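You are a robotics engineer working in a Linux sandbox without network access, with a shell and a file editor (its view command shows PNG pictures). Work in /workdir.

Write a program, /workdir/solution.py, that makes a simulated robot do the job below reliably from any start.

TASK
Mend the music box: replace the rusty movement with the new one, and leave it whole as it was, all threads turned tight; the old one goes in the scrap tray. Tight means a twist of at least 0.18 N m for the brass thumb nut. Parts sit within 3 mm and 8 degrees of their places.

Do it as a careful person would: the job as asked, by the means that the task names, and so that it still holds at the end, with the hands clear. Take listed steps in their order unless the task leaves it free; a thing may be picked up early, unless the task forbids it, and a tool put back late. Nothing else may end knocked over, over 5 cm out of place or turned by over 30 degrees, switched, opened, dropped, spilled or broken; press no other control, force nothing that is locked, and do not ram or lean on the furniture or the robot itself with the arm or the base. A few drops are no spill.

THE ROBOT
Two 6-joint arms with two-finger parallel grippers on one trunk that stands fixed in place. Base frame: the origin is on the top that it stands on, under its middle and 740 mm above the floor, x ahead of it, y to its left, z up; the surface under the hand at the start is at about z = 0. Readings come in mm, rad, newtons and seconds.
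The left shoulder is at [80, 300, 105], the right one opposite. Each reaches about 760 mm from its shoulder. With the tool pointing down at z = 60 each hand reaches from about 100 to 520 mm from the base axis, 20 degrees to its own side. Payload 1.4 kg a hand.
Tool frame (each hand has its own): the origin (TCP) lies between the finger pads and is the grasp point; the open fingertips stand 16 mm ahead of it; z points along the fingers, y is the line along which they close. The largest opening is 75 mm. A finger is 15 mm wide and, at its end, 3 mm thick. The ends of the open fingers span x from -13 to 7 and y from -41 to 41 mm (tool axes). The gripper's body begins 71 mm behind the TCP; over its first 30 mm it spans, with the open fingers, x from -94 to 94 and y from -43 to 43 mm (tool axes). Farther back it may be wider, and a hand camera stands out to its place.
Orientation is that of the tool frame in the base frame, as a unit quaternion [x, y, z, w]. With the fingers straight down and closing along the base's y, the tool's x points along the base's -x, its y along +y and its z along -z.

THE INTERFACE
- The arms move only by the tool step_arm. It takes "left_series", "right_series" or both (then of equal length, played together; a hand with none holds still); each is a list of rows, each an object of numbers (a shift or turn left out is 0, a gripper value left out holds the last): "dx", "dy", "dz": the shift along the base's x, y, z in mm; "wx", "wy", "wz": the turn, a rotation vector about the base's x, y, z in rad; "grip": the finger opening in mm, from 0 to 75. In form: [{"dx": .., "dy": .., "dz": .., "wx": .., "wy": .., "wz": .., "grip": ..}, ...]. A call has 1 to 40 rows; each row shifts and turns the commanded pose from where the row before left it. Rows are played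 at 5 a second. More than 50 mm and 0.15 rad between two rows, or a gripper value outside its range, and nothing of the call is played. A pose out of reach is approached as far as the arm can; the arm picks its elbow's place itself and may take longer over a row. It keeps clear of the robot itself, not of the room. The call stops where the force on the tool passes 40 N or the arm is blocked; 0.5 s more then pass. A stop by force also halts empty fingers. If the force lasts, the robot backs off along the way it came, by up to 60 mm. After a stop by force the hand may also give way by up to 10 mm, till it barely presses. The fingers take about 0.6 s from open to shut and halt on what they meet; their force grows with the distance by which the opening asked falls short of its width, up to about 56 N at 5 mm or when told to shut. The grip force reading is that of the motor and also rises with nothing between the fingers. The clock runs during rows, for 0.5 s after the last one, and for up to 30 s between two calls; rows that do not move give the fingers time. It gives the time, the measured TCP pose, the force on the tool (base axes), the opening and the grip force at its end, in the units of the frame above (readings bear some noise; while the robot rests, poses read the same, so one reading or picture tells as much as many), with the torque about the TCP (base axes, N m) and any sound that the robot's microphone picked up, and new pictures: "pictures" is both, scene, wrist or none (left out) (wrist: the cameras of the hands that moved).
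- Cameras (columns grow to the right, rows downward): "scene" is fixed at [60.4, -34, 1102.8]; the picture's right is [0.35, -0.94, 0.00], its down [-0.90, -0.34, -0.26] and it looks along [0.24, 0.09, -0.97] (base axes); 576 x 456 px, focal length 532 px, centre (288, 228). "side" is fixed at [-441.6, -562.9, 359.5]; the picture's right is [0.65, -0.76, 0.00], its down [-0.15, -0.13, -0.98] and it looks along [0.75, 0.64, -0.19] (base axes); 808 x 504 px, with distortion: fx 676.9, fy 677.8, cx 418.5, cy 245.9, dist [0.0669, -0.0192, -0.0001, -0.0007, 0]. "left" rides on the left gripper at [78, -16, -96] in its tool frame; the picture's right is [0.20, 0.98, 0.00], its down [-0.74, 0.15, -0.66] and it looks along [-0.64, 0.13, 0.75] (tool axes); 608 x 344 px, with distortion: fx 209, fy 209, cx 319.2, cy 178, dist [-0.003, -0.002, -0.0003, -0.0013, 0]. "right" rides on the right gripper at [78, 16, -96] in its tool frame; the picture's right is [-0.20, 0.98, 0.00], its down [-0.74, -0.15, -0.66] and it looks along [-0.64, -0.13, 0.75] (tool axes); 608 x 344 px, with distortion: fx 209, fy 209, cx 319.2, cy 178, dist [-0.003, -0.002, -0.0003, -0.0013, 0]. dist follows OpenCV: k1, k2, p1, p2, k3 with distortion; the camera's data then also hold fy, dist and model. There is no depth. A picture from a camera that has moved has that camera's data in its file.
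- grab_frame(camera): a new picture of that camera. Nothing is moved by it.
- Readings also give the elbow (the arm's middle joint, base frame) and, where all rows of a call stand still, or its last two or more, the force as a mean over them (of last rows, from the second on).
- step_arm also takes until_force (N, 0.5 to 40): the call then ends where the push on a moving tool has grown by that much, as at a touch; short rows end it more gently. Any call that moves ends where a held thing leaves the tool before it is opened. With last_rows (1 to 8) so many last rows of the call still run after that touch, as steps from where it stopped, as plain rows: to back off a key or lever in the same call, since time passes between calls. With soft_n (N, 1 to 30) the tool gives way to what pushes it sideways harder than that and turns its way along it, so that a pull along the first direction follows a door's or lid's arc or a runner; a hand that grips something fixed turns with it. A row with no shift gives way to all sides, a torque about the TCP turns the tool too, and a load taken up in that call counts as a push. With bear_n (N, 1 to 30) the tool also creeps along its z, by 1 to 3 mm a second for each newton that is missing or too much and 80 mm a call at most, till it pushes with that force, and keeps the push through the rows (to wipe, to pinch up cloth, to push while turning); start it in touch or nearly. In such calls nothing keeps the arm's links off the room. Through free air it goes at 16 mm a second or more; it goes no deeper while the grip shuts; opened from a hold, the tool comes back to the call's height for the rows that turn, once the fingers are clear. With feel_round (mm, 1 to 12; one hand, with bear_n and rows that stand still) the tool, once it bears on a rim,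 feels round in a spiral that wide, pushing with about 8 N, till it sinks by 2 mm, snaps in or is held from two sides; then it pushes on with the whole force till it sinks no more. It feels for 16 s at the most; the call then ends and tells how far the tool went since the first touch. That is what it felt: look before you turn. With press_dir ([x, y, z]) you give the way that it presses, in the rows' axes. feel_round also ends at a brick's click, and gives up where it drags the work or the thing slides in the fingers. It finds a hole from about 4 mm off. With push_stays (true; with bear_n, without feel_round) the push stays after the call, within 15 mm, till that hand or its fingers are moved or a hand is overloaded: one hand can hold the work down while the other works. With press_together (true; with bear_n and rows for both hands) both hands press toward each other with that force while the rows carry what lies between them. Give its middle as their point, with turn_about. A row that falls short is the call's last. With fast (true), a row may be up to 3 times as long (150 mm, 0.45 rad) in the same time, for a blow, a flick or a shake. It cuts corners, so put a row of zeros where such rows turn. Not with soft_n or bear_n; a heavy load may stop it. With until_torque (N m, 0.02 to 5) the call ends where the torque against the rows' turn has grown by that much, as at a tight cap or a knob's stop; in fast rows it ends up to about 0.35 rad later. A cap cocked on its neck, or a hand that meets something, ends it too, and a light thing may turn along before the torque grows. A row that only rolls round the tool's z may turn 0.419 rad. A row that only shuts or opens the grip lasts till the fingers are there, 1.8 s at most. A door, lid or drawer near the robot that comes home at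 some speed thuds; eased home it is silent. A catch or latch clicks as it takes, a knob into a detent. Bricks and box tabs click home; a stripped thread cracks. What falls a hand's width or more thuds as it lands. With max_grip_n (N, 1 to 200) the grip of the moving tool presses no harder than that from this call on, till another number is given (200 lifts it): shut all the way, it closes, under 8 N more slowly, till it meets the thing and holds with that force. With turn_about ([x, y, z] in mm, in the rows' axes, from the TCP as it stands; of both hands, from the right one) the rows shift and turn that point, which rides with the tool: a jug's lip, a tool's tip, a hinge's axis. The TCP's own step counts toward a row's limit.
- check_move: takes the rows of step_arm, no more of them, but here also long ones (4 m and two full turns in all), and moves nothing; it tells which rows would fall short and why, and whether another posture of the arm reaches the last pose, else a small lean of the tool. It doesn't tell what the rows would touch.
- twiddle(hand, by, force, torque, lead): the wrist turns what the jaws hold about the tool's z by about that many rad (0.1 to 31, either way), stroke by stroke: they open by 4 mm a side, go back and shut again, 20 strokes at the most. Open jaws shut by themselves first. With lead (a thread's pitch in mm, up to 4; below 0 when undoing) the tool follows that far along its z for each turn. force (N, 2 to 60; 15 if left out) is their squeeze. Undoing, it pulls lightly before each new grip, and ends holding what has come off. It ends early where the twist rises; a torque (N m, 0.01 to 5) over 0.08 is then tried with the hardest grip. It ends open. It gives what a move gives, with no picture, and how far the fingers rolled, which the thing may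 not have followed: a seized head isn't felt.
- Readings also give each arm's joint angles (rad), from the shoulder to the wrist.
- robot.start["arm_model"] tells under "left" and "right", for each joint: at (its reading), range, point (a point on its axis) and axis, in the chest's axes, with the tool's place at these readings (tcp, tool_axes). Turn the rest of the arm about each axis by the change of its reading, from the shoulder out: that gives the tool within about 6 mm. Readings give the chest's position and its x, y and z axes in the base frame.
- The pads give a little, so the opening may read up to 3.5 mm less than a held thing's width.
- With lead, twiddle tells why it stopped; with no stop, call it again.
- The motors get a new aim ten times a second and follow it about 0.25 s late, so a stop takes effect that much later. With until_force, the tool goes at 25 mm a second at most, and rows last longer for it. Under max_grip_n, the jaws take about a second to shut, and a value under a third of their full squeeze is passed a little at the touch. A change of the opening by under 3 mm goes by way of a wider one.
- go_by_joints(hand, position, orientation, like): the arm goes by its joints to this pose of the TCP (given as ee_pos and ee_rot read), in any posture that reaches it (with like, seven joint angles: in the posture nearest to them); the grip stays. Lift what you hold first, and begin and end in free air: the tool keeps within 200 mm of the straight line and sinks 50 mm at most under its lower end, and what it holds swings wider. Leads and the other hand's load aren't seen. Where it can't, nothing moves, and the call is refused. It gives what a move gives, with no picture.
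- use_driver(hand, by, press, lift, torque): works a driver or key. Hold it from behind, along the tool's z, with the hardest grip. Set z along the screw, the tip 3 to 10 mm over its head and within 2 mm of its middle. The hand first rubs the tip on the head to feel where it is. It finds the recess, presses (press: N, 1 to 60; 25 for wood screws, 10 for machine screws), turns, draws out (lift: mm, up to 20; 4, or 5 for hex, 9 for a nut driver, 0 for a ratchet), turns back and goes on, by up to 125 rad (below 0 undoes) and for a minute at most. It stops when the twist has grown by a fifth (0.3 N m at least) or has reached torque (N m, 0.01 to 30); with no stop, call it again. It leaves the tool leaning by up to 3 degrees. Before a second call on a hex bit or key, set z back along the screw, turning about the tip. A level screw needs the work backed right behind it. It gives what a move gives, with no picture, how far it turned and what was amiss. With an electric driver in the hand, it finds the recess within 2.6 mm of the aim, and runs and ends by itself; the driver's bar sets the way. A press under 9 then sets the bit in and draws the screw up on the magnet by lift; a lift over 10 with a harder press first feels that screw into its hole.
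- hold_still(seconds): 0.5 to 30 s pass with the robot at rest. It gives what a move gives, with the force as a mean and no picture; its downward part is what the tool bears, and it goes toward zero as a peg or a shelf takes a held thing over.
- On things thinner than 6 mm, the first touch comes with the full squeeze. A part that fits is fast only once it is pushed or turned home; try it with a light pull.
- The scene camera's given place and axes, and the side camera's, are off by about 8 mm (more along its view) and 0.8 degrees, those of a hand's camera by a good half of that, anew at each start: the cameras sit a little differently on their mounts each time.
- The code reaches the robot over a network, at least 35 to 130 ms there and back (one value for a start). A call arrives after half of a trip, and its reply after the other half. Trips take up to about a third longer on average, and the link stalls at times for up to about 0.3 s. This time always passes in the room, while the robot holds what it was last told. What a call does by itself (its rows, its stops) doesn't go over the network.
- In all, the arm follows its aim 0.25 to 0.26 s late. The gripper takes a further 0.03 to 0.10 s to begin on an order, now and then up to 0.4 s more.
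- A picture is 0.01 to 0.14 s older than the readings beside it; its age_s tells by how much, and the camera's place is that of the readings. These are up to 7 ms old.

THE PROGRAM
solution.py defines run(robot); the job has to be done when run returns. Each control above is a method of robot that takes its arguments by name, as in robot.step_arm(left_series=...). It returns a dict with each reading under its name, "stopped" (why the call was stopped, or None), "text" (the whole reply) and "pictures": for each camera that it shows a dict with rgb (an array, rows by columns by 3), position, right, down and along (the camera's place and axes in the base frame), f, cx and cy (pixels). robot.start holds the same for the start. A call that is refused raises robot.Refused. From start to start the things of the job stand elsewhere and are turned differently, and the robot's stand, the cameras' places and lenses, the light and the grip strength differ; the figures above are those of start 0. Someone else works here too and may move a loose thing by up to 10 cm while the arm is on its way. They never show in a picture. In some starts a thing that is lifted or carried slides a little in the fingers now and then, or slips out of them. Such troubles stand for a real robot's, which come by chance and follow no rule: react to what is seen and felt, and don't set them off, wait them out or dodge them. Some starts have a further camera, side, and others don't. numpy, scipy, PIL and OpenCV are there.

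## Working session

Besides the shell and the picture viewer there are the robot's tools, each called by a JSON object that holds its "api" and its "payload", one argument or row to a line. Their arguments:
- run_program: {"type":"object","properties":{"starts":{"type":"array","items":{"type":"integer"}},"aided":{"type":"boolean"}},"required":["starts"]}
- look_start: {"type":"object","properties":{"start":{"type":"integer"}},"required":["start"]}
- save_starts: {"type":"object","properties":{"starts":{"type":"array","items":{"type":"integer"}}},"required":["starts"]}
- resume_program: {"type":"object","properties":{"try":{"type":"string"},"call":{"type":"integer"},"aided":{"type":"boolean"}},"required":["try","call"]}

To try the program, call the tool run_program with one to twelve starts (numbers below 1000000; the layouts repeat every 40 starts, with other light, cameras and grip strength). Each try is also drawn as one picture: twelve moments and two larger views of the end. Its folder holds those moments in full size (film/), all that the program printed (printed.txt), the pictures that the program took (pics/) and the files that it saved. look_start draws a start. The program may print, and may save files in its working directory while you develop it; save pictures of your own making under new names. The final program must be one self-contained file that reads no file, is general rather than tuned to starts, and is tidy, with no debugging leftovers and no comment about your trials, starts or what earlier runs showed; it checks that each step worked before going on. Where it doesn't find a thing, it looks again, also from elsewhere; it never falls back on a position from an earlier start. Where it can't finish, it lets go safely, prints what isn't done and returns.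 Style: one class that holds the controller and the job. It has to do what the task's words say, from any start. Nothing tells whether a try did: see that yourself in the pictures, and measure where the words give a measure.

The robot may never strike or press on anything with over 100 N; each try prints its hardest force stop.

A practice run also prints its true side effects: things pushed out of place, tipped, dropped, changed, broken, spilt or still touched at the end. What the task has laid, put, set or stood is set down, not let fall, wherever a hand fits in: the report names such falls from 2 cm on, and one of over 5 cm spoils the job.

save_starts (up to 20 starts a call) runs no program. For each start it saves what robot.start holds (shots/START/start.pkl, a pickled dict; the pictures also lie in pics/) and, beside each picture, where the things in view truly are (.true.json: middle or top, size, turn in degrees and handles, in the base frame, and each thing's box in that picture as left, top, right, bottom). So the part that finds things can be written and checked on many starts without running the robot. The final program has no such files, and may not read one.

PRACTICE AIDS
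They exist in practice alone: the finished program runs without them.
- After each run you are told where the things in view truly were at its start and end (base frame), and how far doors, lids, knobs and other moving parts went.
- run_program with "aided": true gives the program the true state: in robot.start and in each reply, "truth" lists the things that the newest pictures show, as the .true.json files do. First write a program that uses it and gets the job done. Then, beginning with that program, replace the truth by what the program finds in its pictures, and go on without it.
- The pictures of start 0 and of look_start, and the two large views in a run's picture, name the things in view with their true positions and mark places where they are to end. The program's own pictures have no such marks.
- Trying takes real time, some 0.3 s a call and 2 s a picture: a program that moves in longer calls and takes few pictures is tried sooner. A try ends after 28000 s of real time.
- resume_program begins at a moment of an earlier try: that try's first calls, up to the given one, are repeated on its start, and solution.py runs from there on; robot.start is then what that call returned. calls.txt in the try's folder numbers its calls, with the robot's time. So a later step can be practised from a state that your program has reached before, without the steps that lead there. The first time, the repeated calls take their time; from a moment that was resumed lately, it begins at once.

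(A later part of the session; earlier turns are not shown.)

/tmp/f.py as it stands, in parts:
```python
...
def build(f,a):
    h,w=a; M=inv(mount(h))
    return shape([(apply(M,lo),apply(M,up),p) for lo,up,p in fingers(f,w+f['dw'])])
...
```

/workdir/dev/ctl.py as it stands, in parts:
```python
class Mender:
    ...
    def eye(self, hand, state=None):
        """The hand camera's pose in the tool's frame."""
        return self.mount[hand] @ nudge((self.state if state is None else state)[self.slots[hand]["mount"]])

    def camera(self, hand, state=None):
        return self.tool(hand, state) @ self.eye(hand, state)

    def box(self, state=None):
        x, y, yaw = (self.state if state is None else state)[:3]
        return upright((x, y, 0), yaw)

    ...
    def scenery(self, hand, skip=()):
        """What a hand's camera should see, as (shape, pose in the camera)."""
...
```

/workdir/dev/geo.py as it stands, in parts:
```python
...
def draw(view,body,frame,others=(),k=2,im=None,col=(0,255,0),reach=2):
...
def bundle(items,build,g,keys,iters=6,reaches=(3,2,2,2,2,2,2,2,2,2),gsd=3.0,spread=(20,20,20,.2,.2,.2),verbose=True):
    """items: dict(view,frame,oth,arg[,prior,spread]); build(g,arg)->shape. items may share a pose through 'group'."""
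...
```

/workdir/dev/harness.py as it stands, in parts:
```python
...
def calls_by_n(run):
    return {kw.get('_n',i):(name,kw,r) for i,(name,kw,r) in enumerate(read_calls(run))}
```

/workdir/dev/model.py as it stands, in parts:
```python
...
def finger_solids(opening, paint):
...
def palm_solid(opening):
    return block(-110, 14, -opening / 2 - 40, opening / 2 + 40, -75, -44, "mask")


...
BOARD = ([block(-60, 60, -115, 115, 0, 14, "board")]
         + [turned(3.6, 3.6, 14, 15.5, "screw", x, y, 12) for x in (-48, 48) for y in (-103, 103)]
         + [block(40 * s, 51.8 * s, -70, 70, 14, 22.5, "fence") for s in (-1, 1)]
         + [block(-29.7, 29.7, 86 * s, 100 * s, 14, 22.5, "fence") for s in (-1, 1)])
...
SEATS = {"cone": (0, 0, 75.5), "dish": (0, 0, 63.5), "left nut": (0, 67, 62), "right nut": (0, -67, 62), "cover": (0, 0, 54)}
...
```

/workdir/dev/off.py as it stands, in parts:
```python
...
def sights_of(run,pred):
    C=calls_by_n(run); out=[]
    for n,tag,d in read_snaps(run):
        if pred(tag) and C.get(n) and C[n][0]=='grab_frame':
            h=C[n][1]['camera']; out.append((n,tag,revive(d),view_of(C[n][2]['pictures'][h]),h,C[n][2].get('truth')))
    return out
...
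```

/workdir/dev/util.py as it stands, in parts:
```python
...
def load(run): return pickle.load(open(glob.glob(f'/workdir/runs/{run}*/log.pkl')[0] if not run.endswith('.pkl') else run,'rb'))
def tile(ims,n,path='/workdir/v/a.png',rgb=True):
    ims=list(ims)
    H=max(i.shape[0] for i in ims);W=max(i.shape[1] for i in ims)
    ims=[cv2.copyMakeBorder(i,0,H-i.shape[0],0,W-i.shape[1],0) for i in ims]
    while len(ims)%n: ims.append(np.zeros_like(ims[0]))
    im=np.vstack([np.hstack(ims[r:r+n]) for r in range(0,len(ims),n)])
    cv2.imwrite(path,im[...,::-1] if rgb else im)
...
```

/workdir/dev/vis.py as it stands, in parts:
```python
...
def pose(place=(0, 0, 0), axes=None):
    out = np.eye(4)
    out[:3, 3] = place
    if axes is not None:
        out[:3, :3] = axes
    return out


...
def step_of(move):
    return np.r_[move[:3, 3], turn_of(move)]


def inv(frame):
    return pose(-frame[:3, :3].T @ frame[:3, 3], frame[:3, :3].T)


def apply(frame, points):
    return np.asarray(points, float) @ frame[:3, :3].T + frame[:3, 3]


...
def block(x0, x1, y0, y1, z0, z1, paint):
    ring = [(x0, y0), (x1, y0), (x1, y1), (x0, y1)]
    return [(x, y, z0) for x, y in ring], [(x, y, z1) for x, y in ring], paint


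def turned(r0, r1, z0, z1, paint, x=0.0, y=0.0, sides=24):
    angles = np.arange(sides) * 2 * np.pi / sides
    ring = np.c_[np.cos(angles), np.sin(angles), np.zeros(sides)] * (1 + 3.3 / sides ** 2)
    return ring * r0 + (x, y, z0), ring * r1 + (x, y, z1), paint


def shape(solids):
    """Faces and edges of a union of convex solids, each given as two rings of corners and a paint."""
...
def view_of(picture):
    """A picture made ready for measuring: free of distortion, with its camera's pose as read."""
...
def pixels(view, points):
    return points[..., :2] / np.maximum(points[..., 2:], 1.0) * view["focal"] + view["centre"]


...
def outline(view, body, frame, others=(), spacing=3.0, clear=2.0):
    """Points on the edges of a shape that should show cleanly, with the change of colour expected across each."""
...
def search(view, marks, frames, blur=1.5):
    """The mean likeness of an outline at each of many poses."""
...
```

View /workdir/v/a.png

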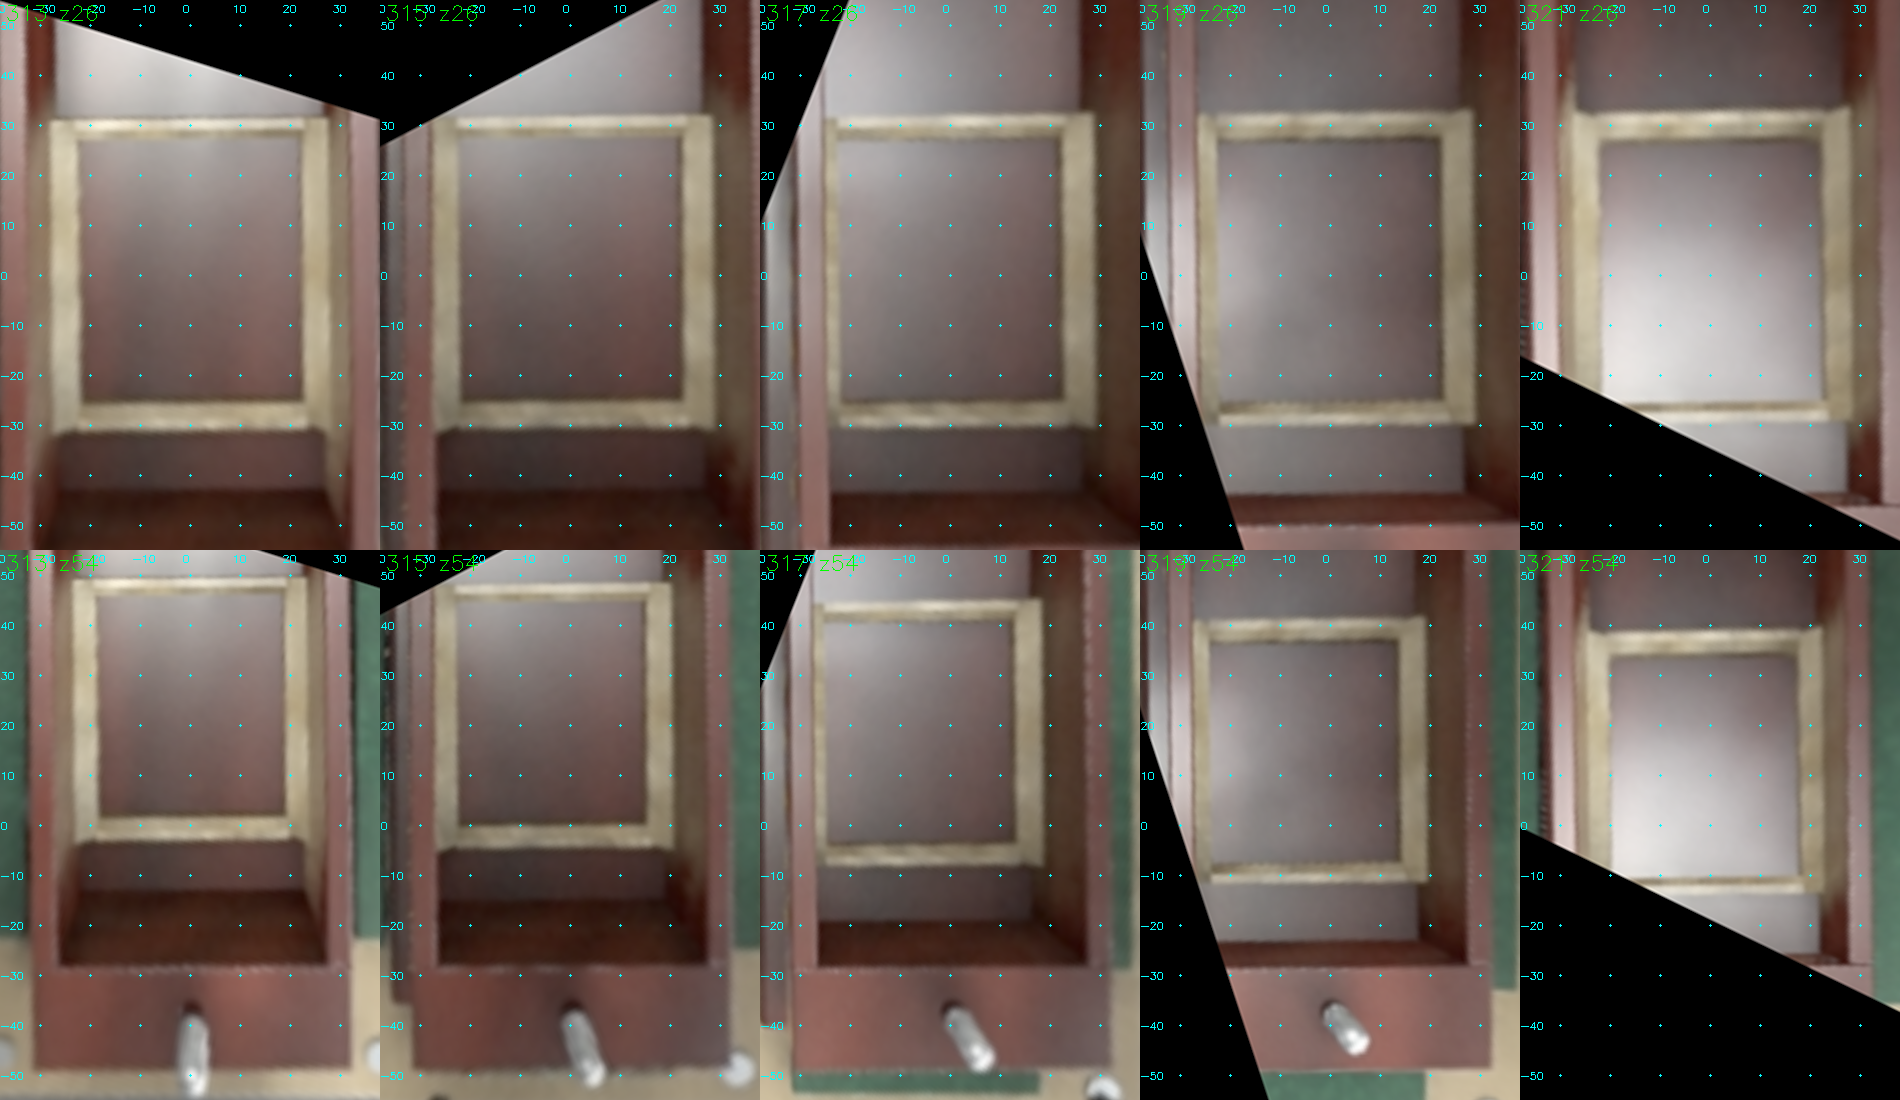

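```bash
cd /workdir; cat > /tmp/case.py <<'E'
exec(open('/workdir/dev/off.py').read())
G=dict(ox=0,oy=0,px=38.4,py=84.6,pz=21,wx=31.8,wy=79.3,wz=54,ix=27,iy=58,cy=-12.5,ax=22.6,ay=26.6,az=22,bx=26.5,by=30,bz=31,tx=27,ty=31,sy=67,sr=2.5,sz=71,tr=1.3)
def case(g,arg=None):
    s=[block(-g['px'],g['px'],-g['py'],g['py'],14,g['pz'],'case'),block(-g['wx'],g['wx'],-g['wy'],g['wy'],g['pz'],22,'case')]
    for k in (-1,1):
        s+=[block(k*g['ix'],k*g['wx'],-g['wy'],g['wy'],22,g['wz'],'case'),block(-g['ix'],g['ix'],k*g['iy'],k*g['wy'],22,g['wz'],'case')]
        s+=[turned(g['sr'],g['sr'],54,g['sz'],'screw',0,k*g['sy'],10),turned(g['sr'],g['tr'],g['sz'],73,'screw',0,k*g['sy'],10)]
        c=g['cy']
        s+=[(block(k*g['ax'],k*27.2,c-g['ty'],c+g['ty'],g['az'],0,'rail')[0],block(k*g['bx'],k*27.2,c-g['ty'],c+g['ty'],0,g['bz'],'rail')[1],'rail')]
        s+=[(block(-27,27,c+k*g['ay'],c+k*g['ty'],g['az'],0,'rail')[0],block(-27,27,c+k*g['by'],c+k*g['ty'],0,g['bz'],'rail')[1],'rail')]
    return shape(BOARD+[(np.add(a,(g['ox'],g['oy'],0)),np.add(b,(g['ox'],g['oy'],0)),p) for a,b,p in s])
PLAIN=PLAIN+('rail',)
items=[]
for n,tag,m,v,h,_ in sights_of('012',lambda t:t in('empty',)):
    oth=m.scenery(h,['box'])[:1]; fr=inv(m.camera(h))@m.box()
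    items.append(dict(view=v,frame=fr,oth=oth,arg=None,prior=fr,spread=(3,3,3,.02,.02,.05)))
g=bundle(items,case,G,[k for k in G if k not in('tx','az')],iters=8,gsd=1.5)
ims=[]
for I in items[:8:2]:
    im=draw(I['view'],case(g),I['frame'],I['oth'],k=4); ims.append(im[0:720,760:1720])
tile(ims,2)
E
python3 /tmp/case.py
```

```text
0 merit 0.441 max step 1.15
1 merit 0.402 max step 0.32
2 merit 0.412 max step 0.20
3 merit 0.416 max step 0.18
4 merit 0.419 max step 0.16
5 merit 0.422 max step 0.13
6 merit 0.424 max step 0.15
7 merit 0.426 max step 0.17
ox=0.48(0.08), oy=0.35(0.12), px=39.12(0.12), py=85.00(0.56), pz=20.52(0.89), wx=32.02(0.12), wy=79.86(0.20), wz=53.26(0.34), ix=27.30(0.17), iy=58.00(1.50), cy=-13.12(0.10), ax=23.12(0.09), ay=27.93(0.11), bx=26.65(1.50), by=30.00(1.50), bz=29.36(0.26), ty=30.51(0.08), sy=67.62(0.20), sr=2.38(0.12), sz=69.41(0.73), tr=1.30(0.24)
```

View /workdir/v/a.png

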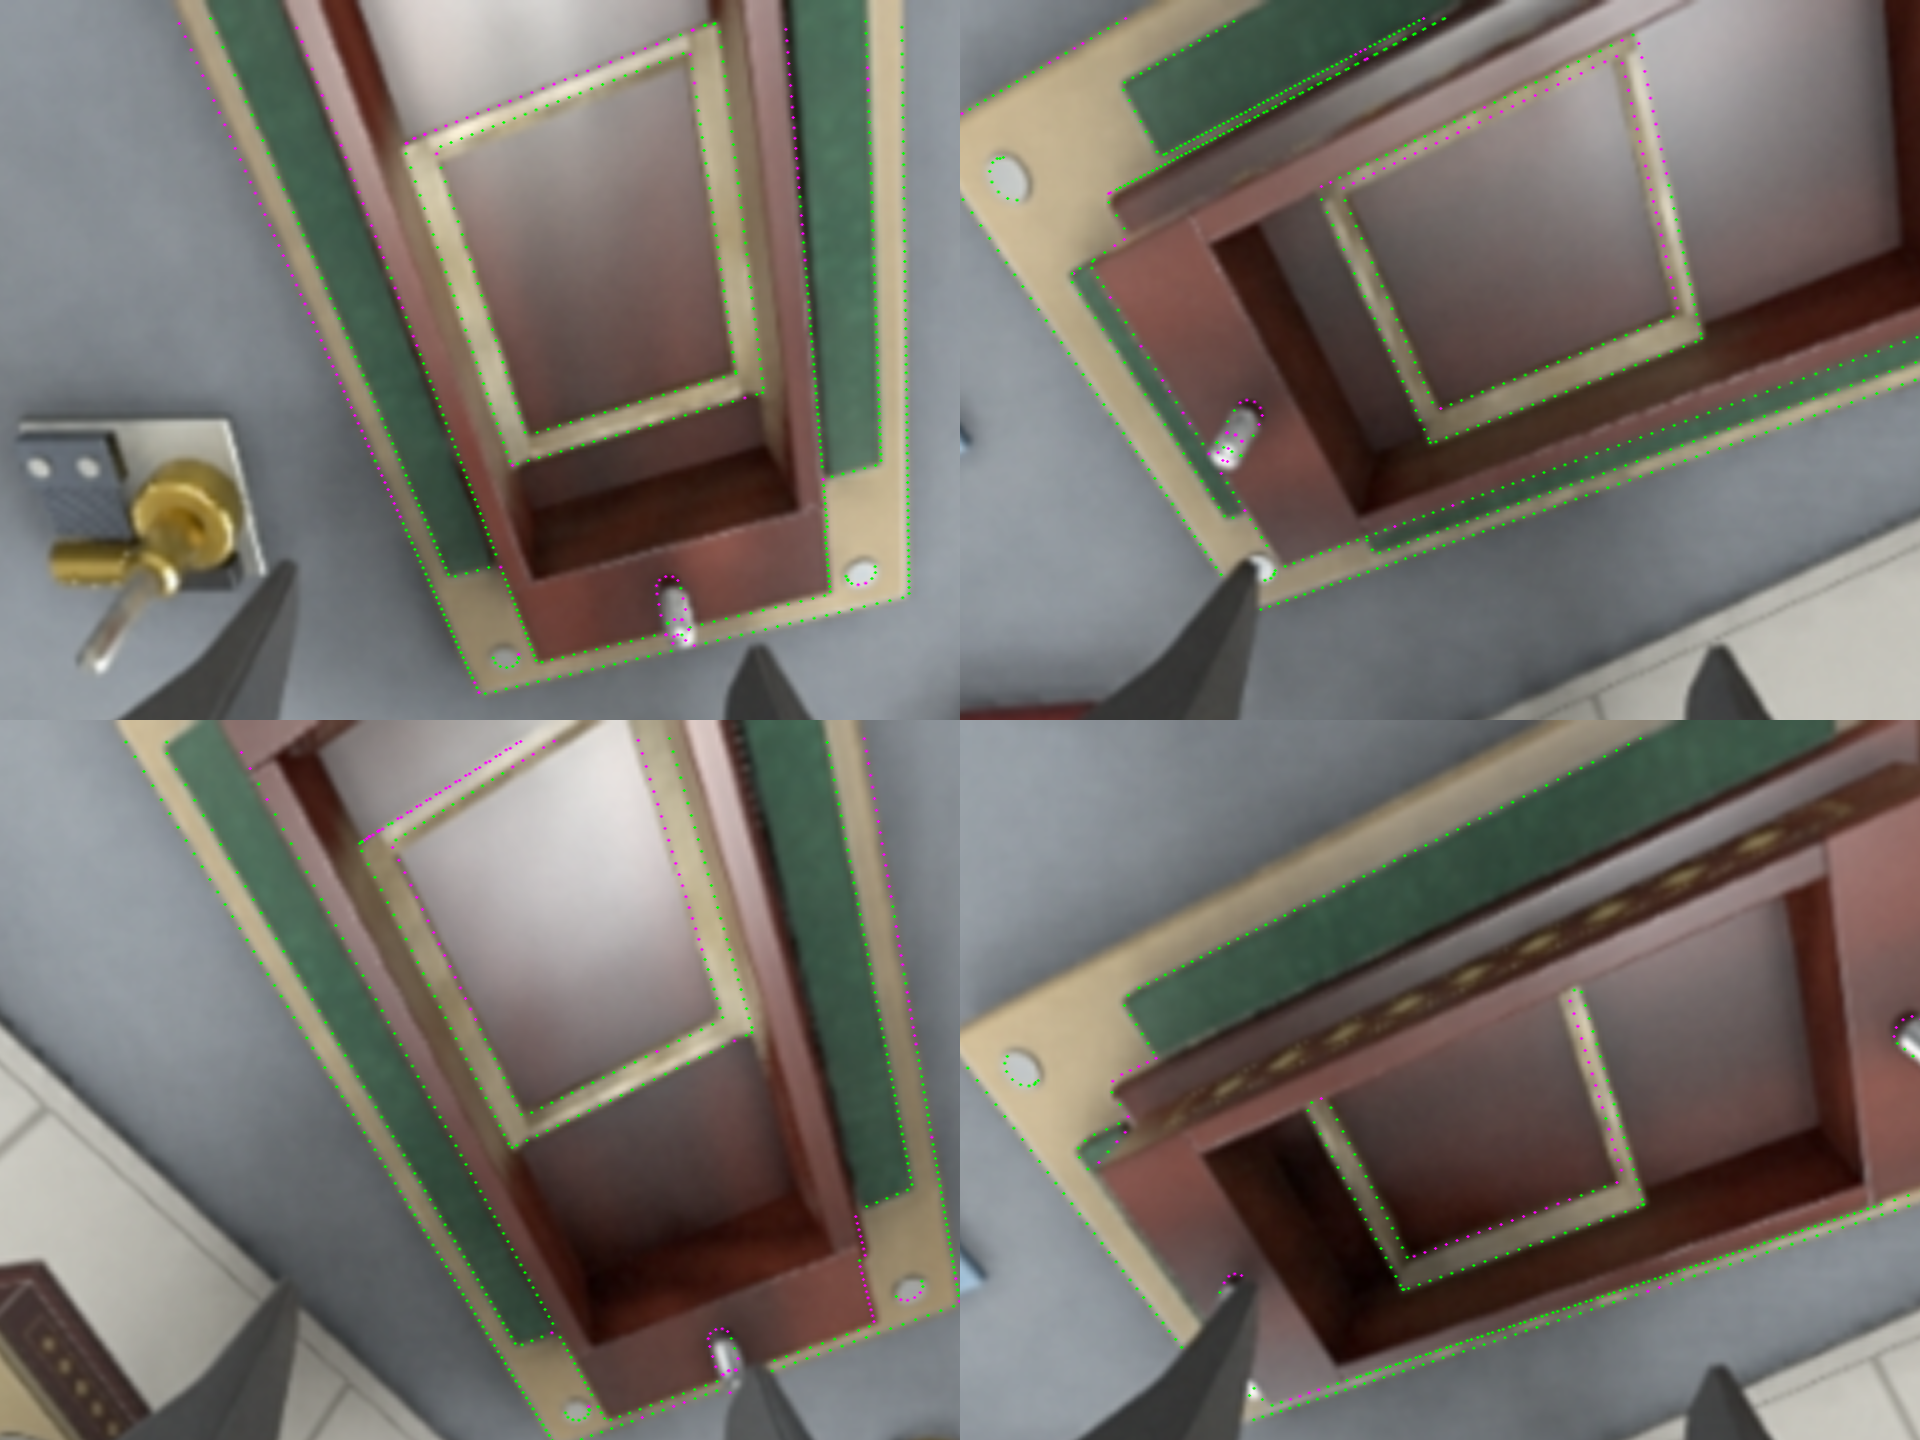

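```bash
cd /workdir; cat > /tmp/small.py <<'E'
exec(open('/workdir/dev/off.py').read())
import __main__
C5=calls_by_n('005'); S5=pickle.load(open('/workdir/runs/005_start38/snaps.pkl','rb'))
def fing(op,eye): return [(shape(finger_solids(op,'mask')+[palm_solid(op)]),inv(eye))]
ims=[]
def show(items,build,g,cz,k=7):
    for I in items:
        im=draw(I['view'],build(g,None),I['frame'],I['oth'],k=k); c=(pixels(I['view'],apply(I['frame'],(0,0,cz)))*k).astype(int)
        im=cv2.copyMakeBorder(im,300,300,300,300,0); ims.append(im[c[1]+40:c[1]+560,c[0]+0:c[0]+600])
def old(name,tags):
    out=[]
    for s in S5:
        if s['tag'] in tags:
            v=view_of(C5[s['n']][2]['pictures']['left'])
            fr=inv(s['eye'])@s['held']['left'][1] if 'left' in s['held'] else inv(s['camera'])@s['loose'][name] if name in s['loose'] else inv(s['camera'])@s['box']@pose(SEATS[name])
            out.append(dict(view=v,frame=fr,oth=fing(s['opening'],s['eye']),arg=None,prior=fr,spread=(2,2,1,.01,.01,.01)))
    return out
def pre(items,build,g,px=14):
    for I in items:
        b=build(g,None); W=I['frame']; m=outline(I['view'],b,W,I['oth'],2)
        fr=np.array([W@pose((x,y,0)) for x in np.arange(-px,px,.7) for y in np.arange(-px,px,.7)])
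        I['frame']=I['prior']=fr[search(I['view'],m,fr,1.0).argmax()]
def dish(g,a): return shape([turned(g['r'],g['r'],g['z0'],g['z1'],'metal',sides=32),turned(g['r'],g['r2'],g['z1'],12,'metal',sides=32),turned(g['h'],g['h'],12,12.05,'metal',sides=16),turned(g['o'],g['o'],12.05,12.1,'metal',sides=12)])
G=dict(r=27,z0=3.4,z1=11,r2=26,h=12,o=3.8)
it=old('dish',('dish around','dish lifted','dish over table','dish put')); pre(it,dish,G); g=bundle(it,dish,G,list(G),gsd=1.5,verbose=False); show(it[:3]+it[4:],dish,g,8,5)
def cone(g,a): return shape([turned(g['r0'],g['r'],0,g['z'],'pink'),turned(g['r'],g['r2'],g['z'],g['z2'],'pink'),turned(g['r2'],g['r3'],g['z2'],55,'pink')])
G=dict(r0=12,r=12,z=10,r2=3.3,z2=52,r3=2)
it=old('cone',('cone around','cone lifted','cone over table','cone put')); pre(it,cone,G); g=bundle(it,cone,G,list(G),gsd=1.5,verbose=False); show(it[2:4],cone,g,30,5)
def nut(g,a): return shape([turned(g['c'],g['c'],0,g['z0'],'brass',sides=12),turned(g['r'],g['r'],g['z0'],g['z1'],'brass'),turned(g['r'],g['r2'],g['z1'],14.2,'brass'),turned(g['o'],g['o'],14.2,14.25,'dark',sides=12)])
G=dict(c=7,z0=4.6,r=12.7,z1=13,r2=11.7,o=3)
it=[]
for n,tag,m,v,h,_ in sights_of('010',lambda t:t in('nut lifted','right nut over table','right nut put','nut around','nut above')):
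    fr=inv(m.eye(h))@m.held[h][1] if h in m.held else inv(m.camera(h))@(m.loose['right nut'] if 'right nut' in m.loose else m.box()@pose(SEATS['right nut']))
    it.append(dict(view=v,frame=fr,oth=m.scenery(h,['box','right nut','left nut'])[:1],arg=None,prior=fr,spread=(2,2,1,.01,.01,.01)))
pre(it,nut,G,6); g=bundle(it,nut,G,list(G),gsd=1.5,verbose=False); show(it[1:2]+it[4:6],nut,g,8,9)
def cover(g,a): return shape([block(-g['x'],g['x'],-g['y'],g['y'],0,8,'cover')]+[turned(r,r,8,8.05,'dark',0,y,16) for r,y in ((g['s'],g['sy']),(g['s'],-g['sy']),(g['c'],0))])
G=dict(x=29.1,y=79.2,s=3.5,sy=67,c=7); it=[]
for n,tag,m,v,h,_ in sights_of('011',lambda t:t in('cover lifted','cover over table','cover put')):
    fr=inv(m.eye(h))@m.held[h][1] if h in m.held else inv(m.camera(h))@m.loose['cover']
    it.append(dict(view=v,frame=fr,oth=m.scenery(h,['box','cover'])[:1],arg=None,prior=fr,spread=(2,2,1,.01,.01,.02)))
pre(it,cover,G,6); g=bundle(it,cover,G,list(G),gsd=1.5,verbose=False); show(it,cover,g,8,2)
for I in it: print(step_of(inv(I['prior'])@I['frame']))
tile(ims,4)
E
python3 /tmp/small.py
```

```text
r=26.73(0.17), z0=1.66(0.44), z1=10.75(0.26), r2=25.41(0.20), h=12.14(0.13), o=4.35(0.18)
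r0=12.05(0.34), r=12.29(0.24), z=9.19(1.17), r2=3.45(0.29), z2=52.45(0.94), r3=1.53(0.58)
c=7.00(1.50), z0=4.77(0.35), r=13.03(0.11), z1=12.94(0.22), r2=11.96(0.12), o=3.25(0.26)
x=29.41(0.14), y=79.94(0.39), s=3.39(0.06), sy=67.77(0.35), c=7.16(0.15)
[ 0.95 -0.63 -0.96 -0.   -0.    0.01]
[ 0.96 -1.24 -1.14 -0.   -0.    0.01]
[ 0.32 -0.51  2.16 -0.01  0.    0.02]
```

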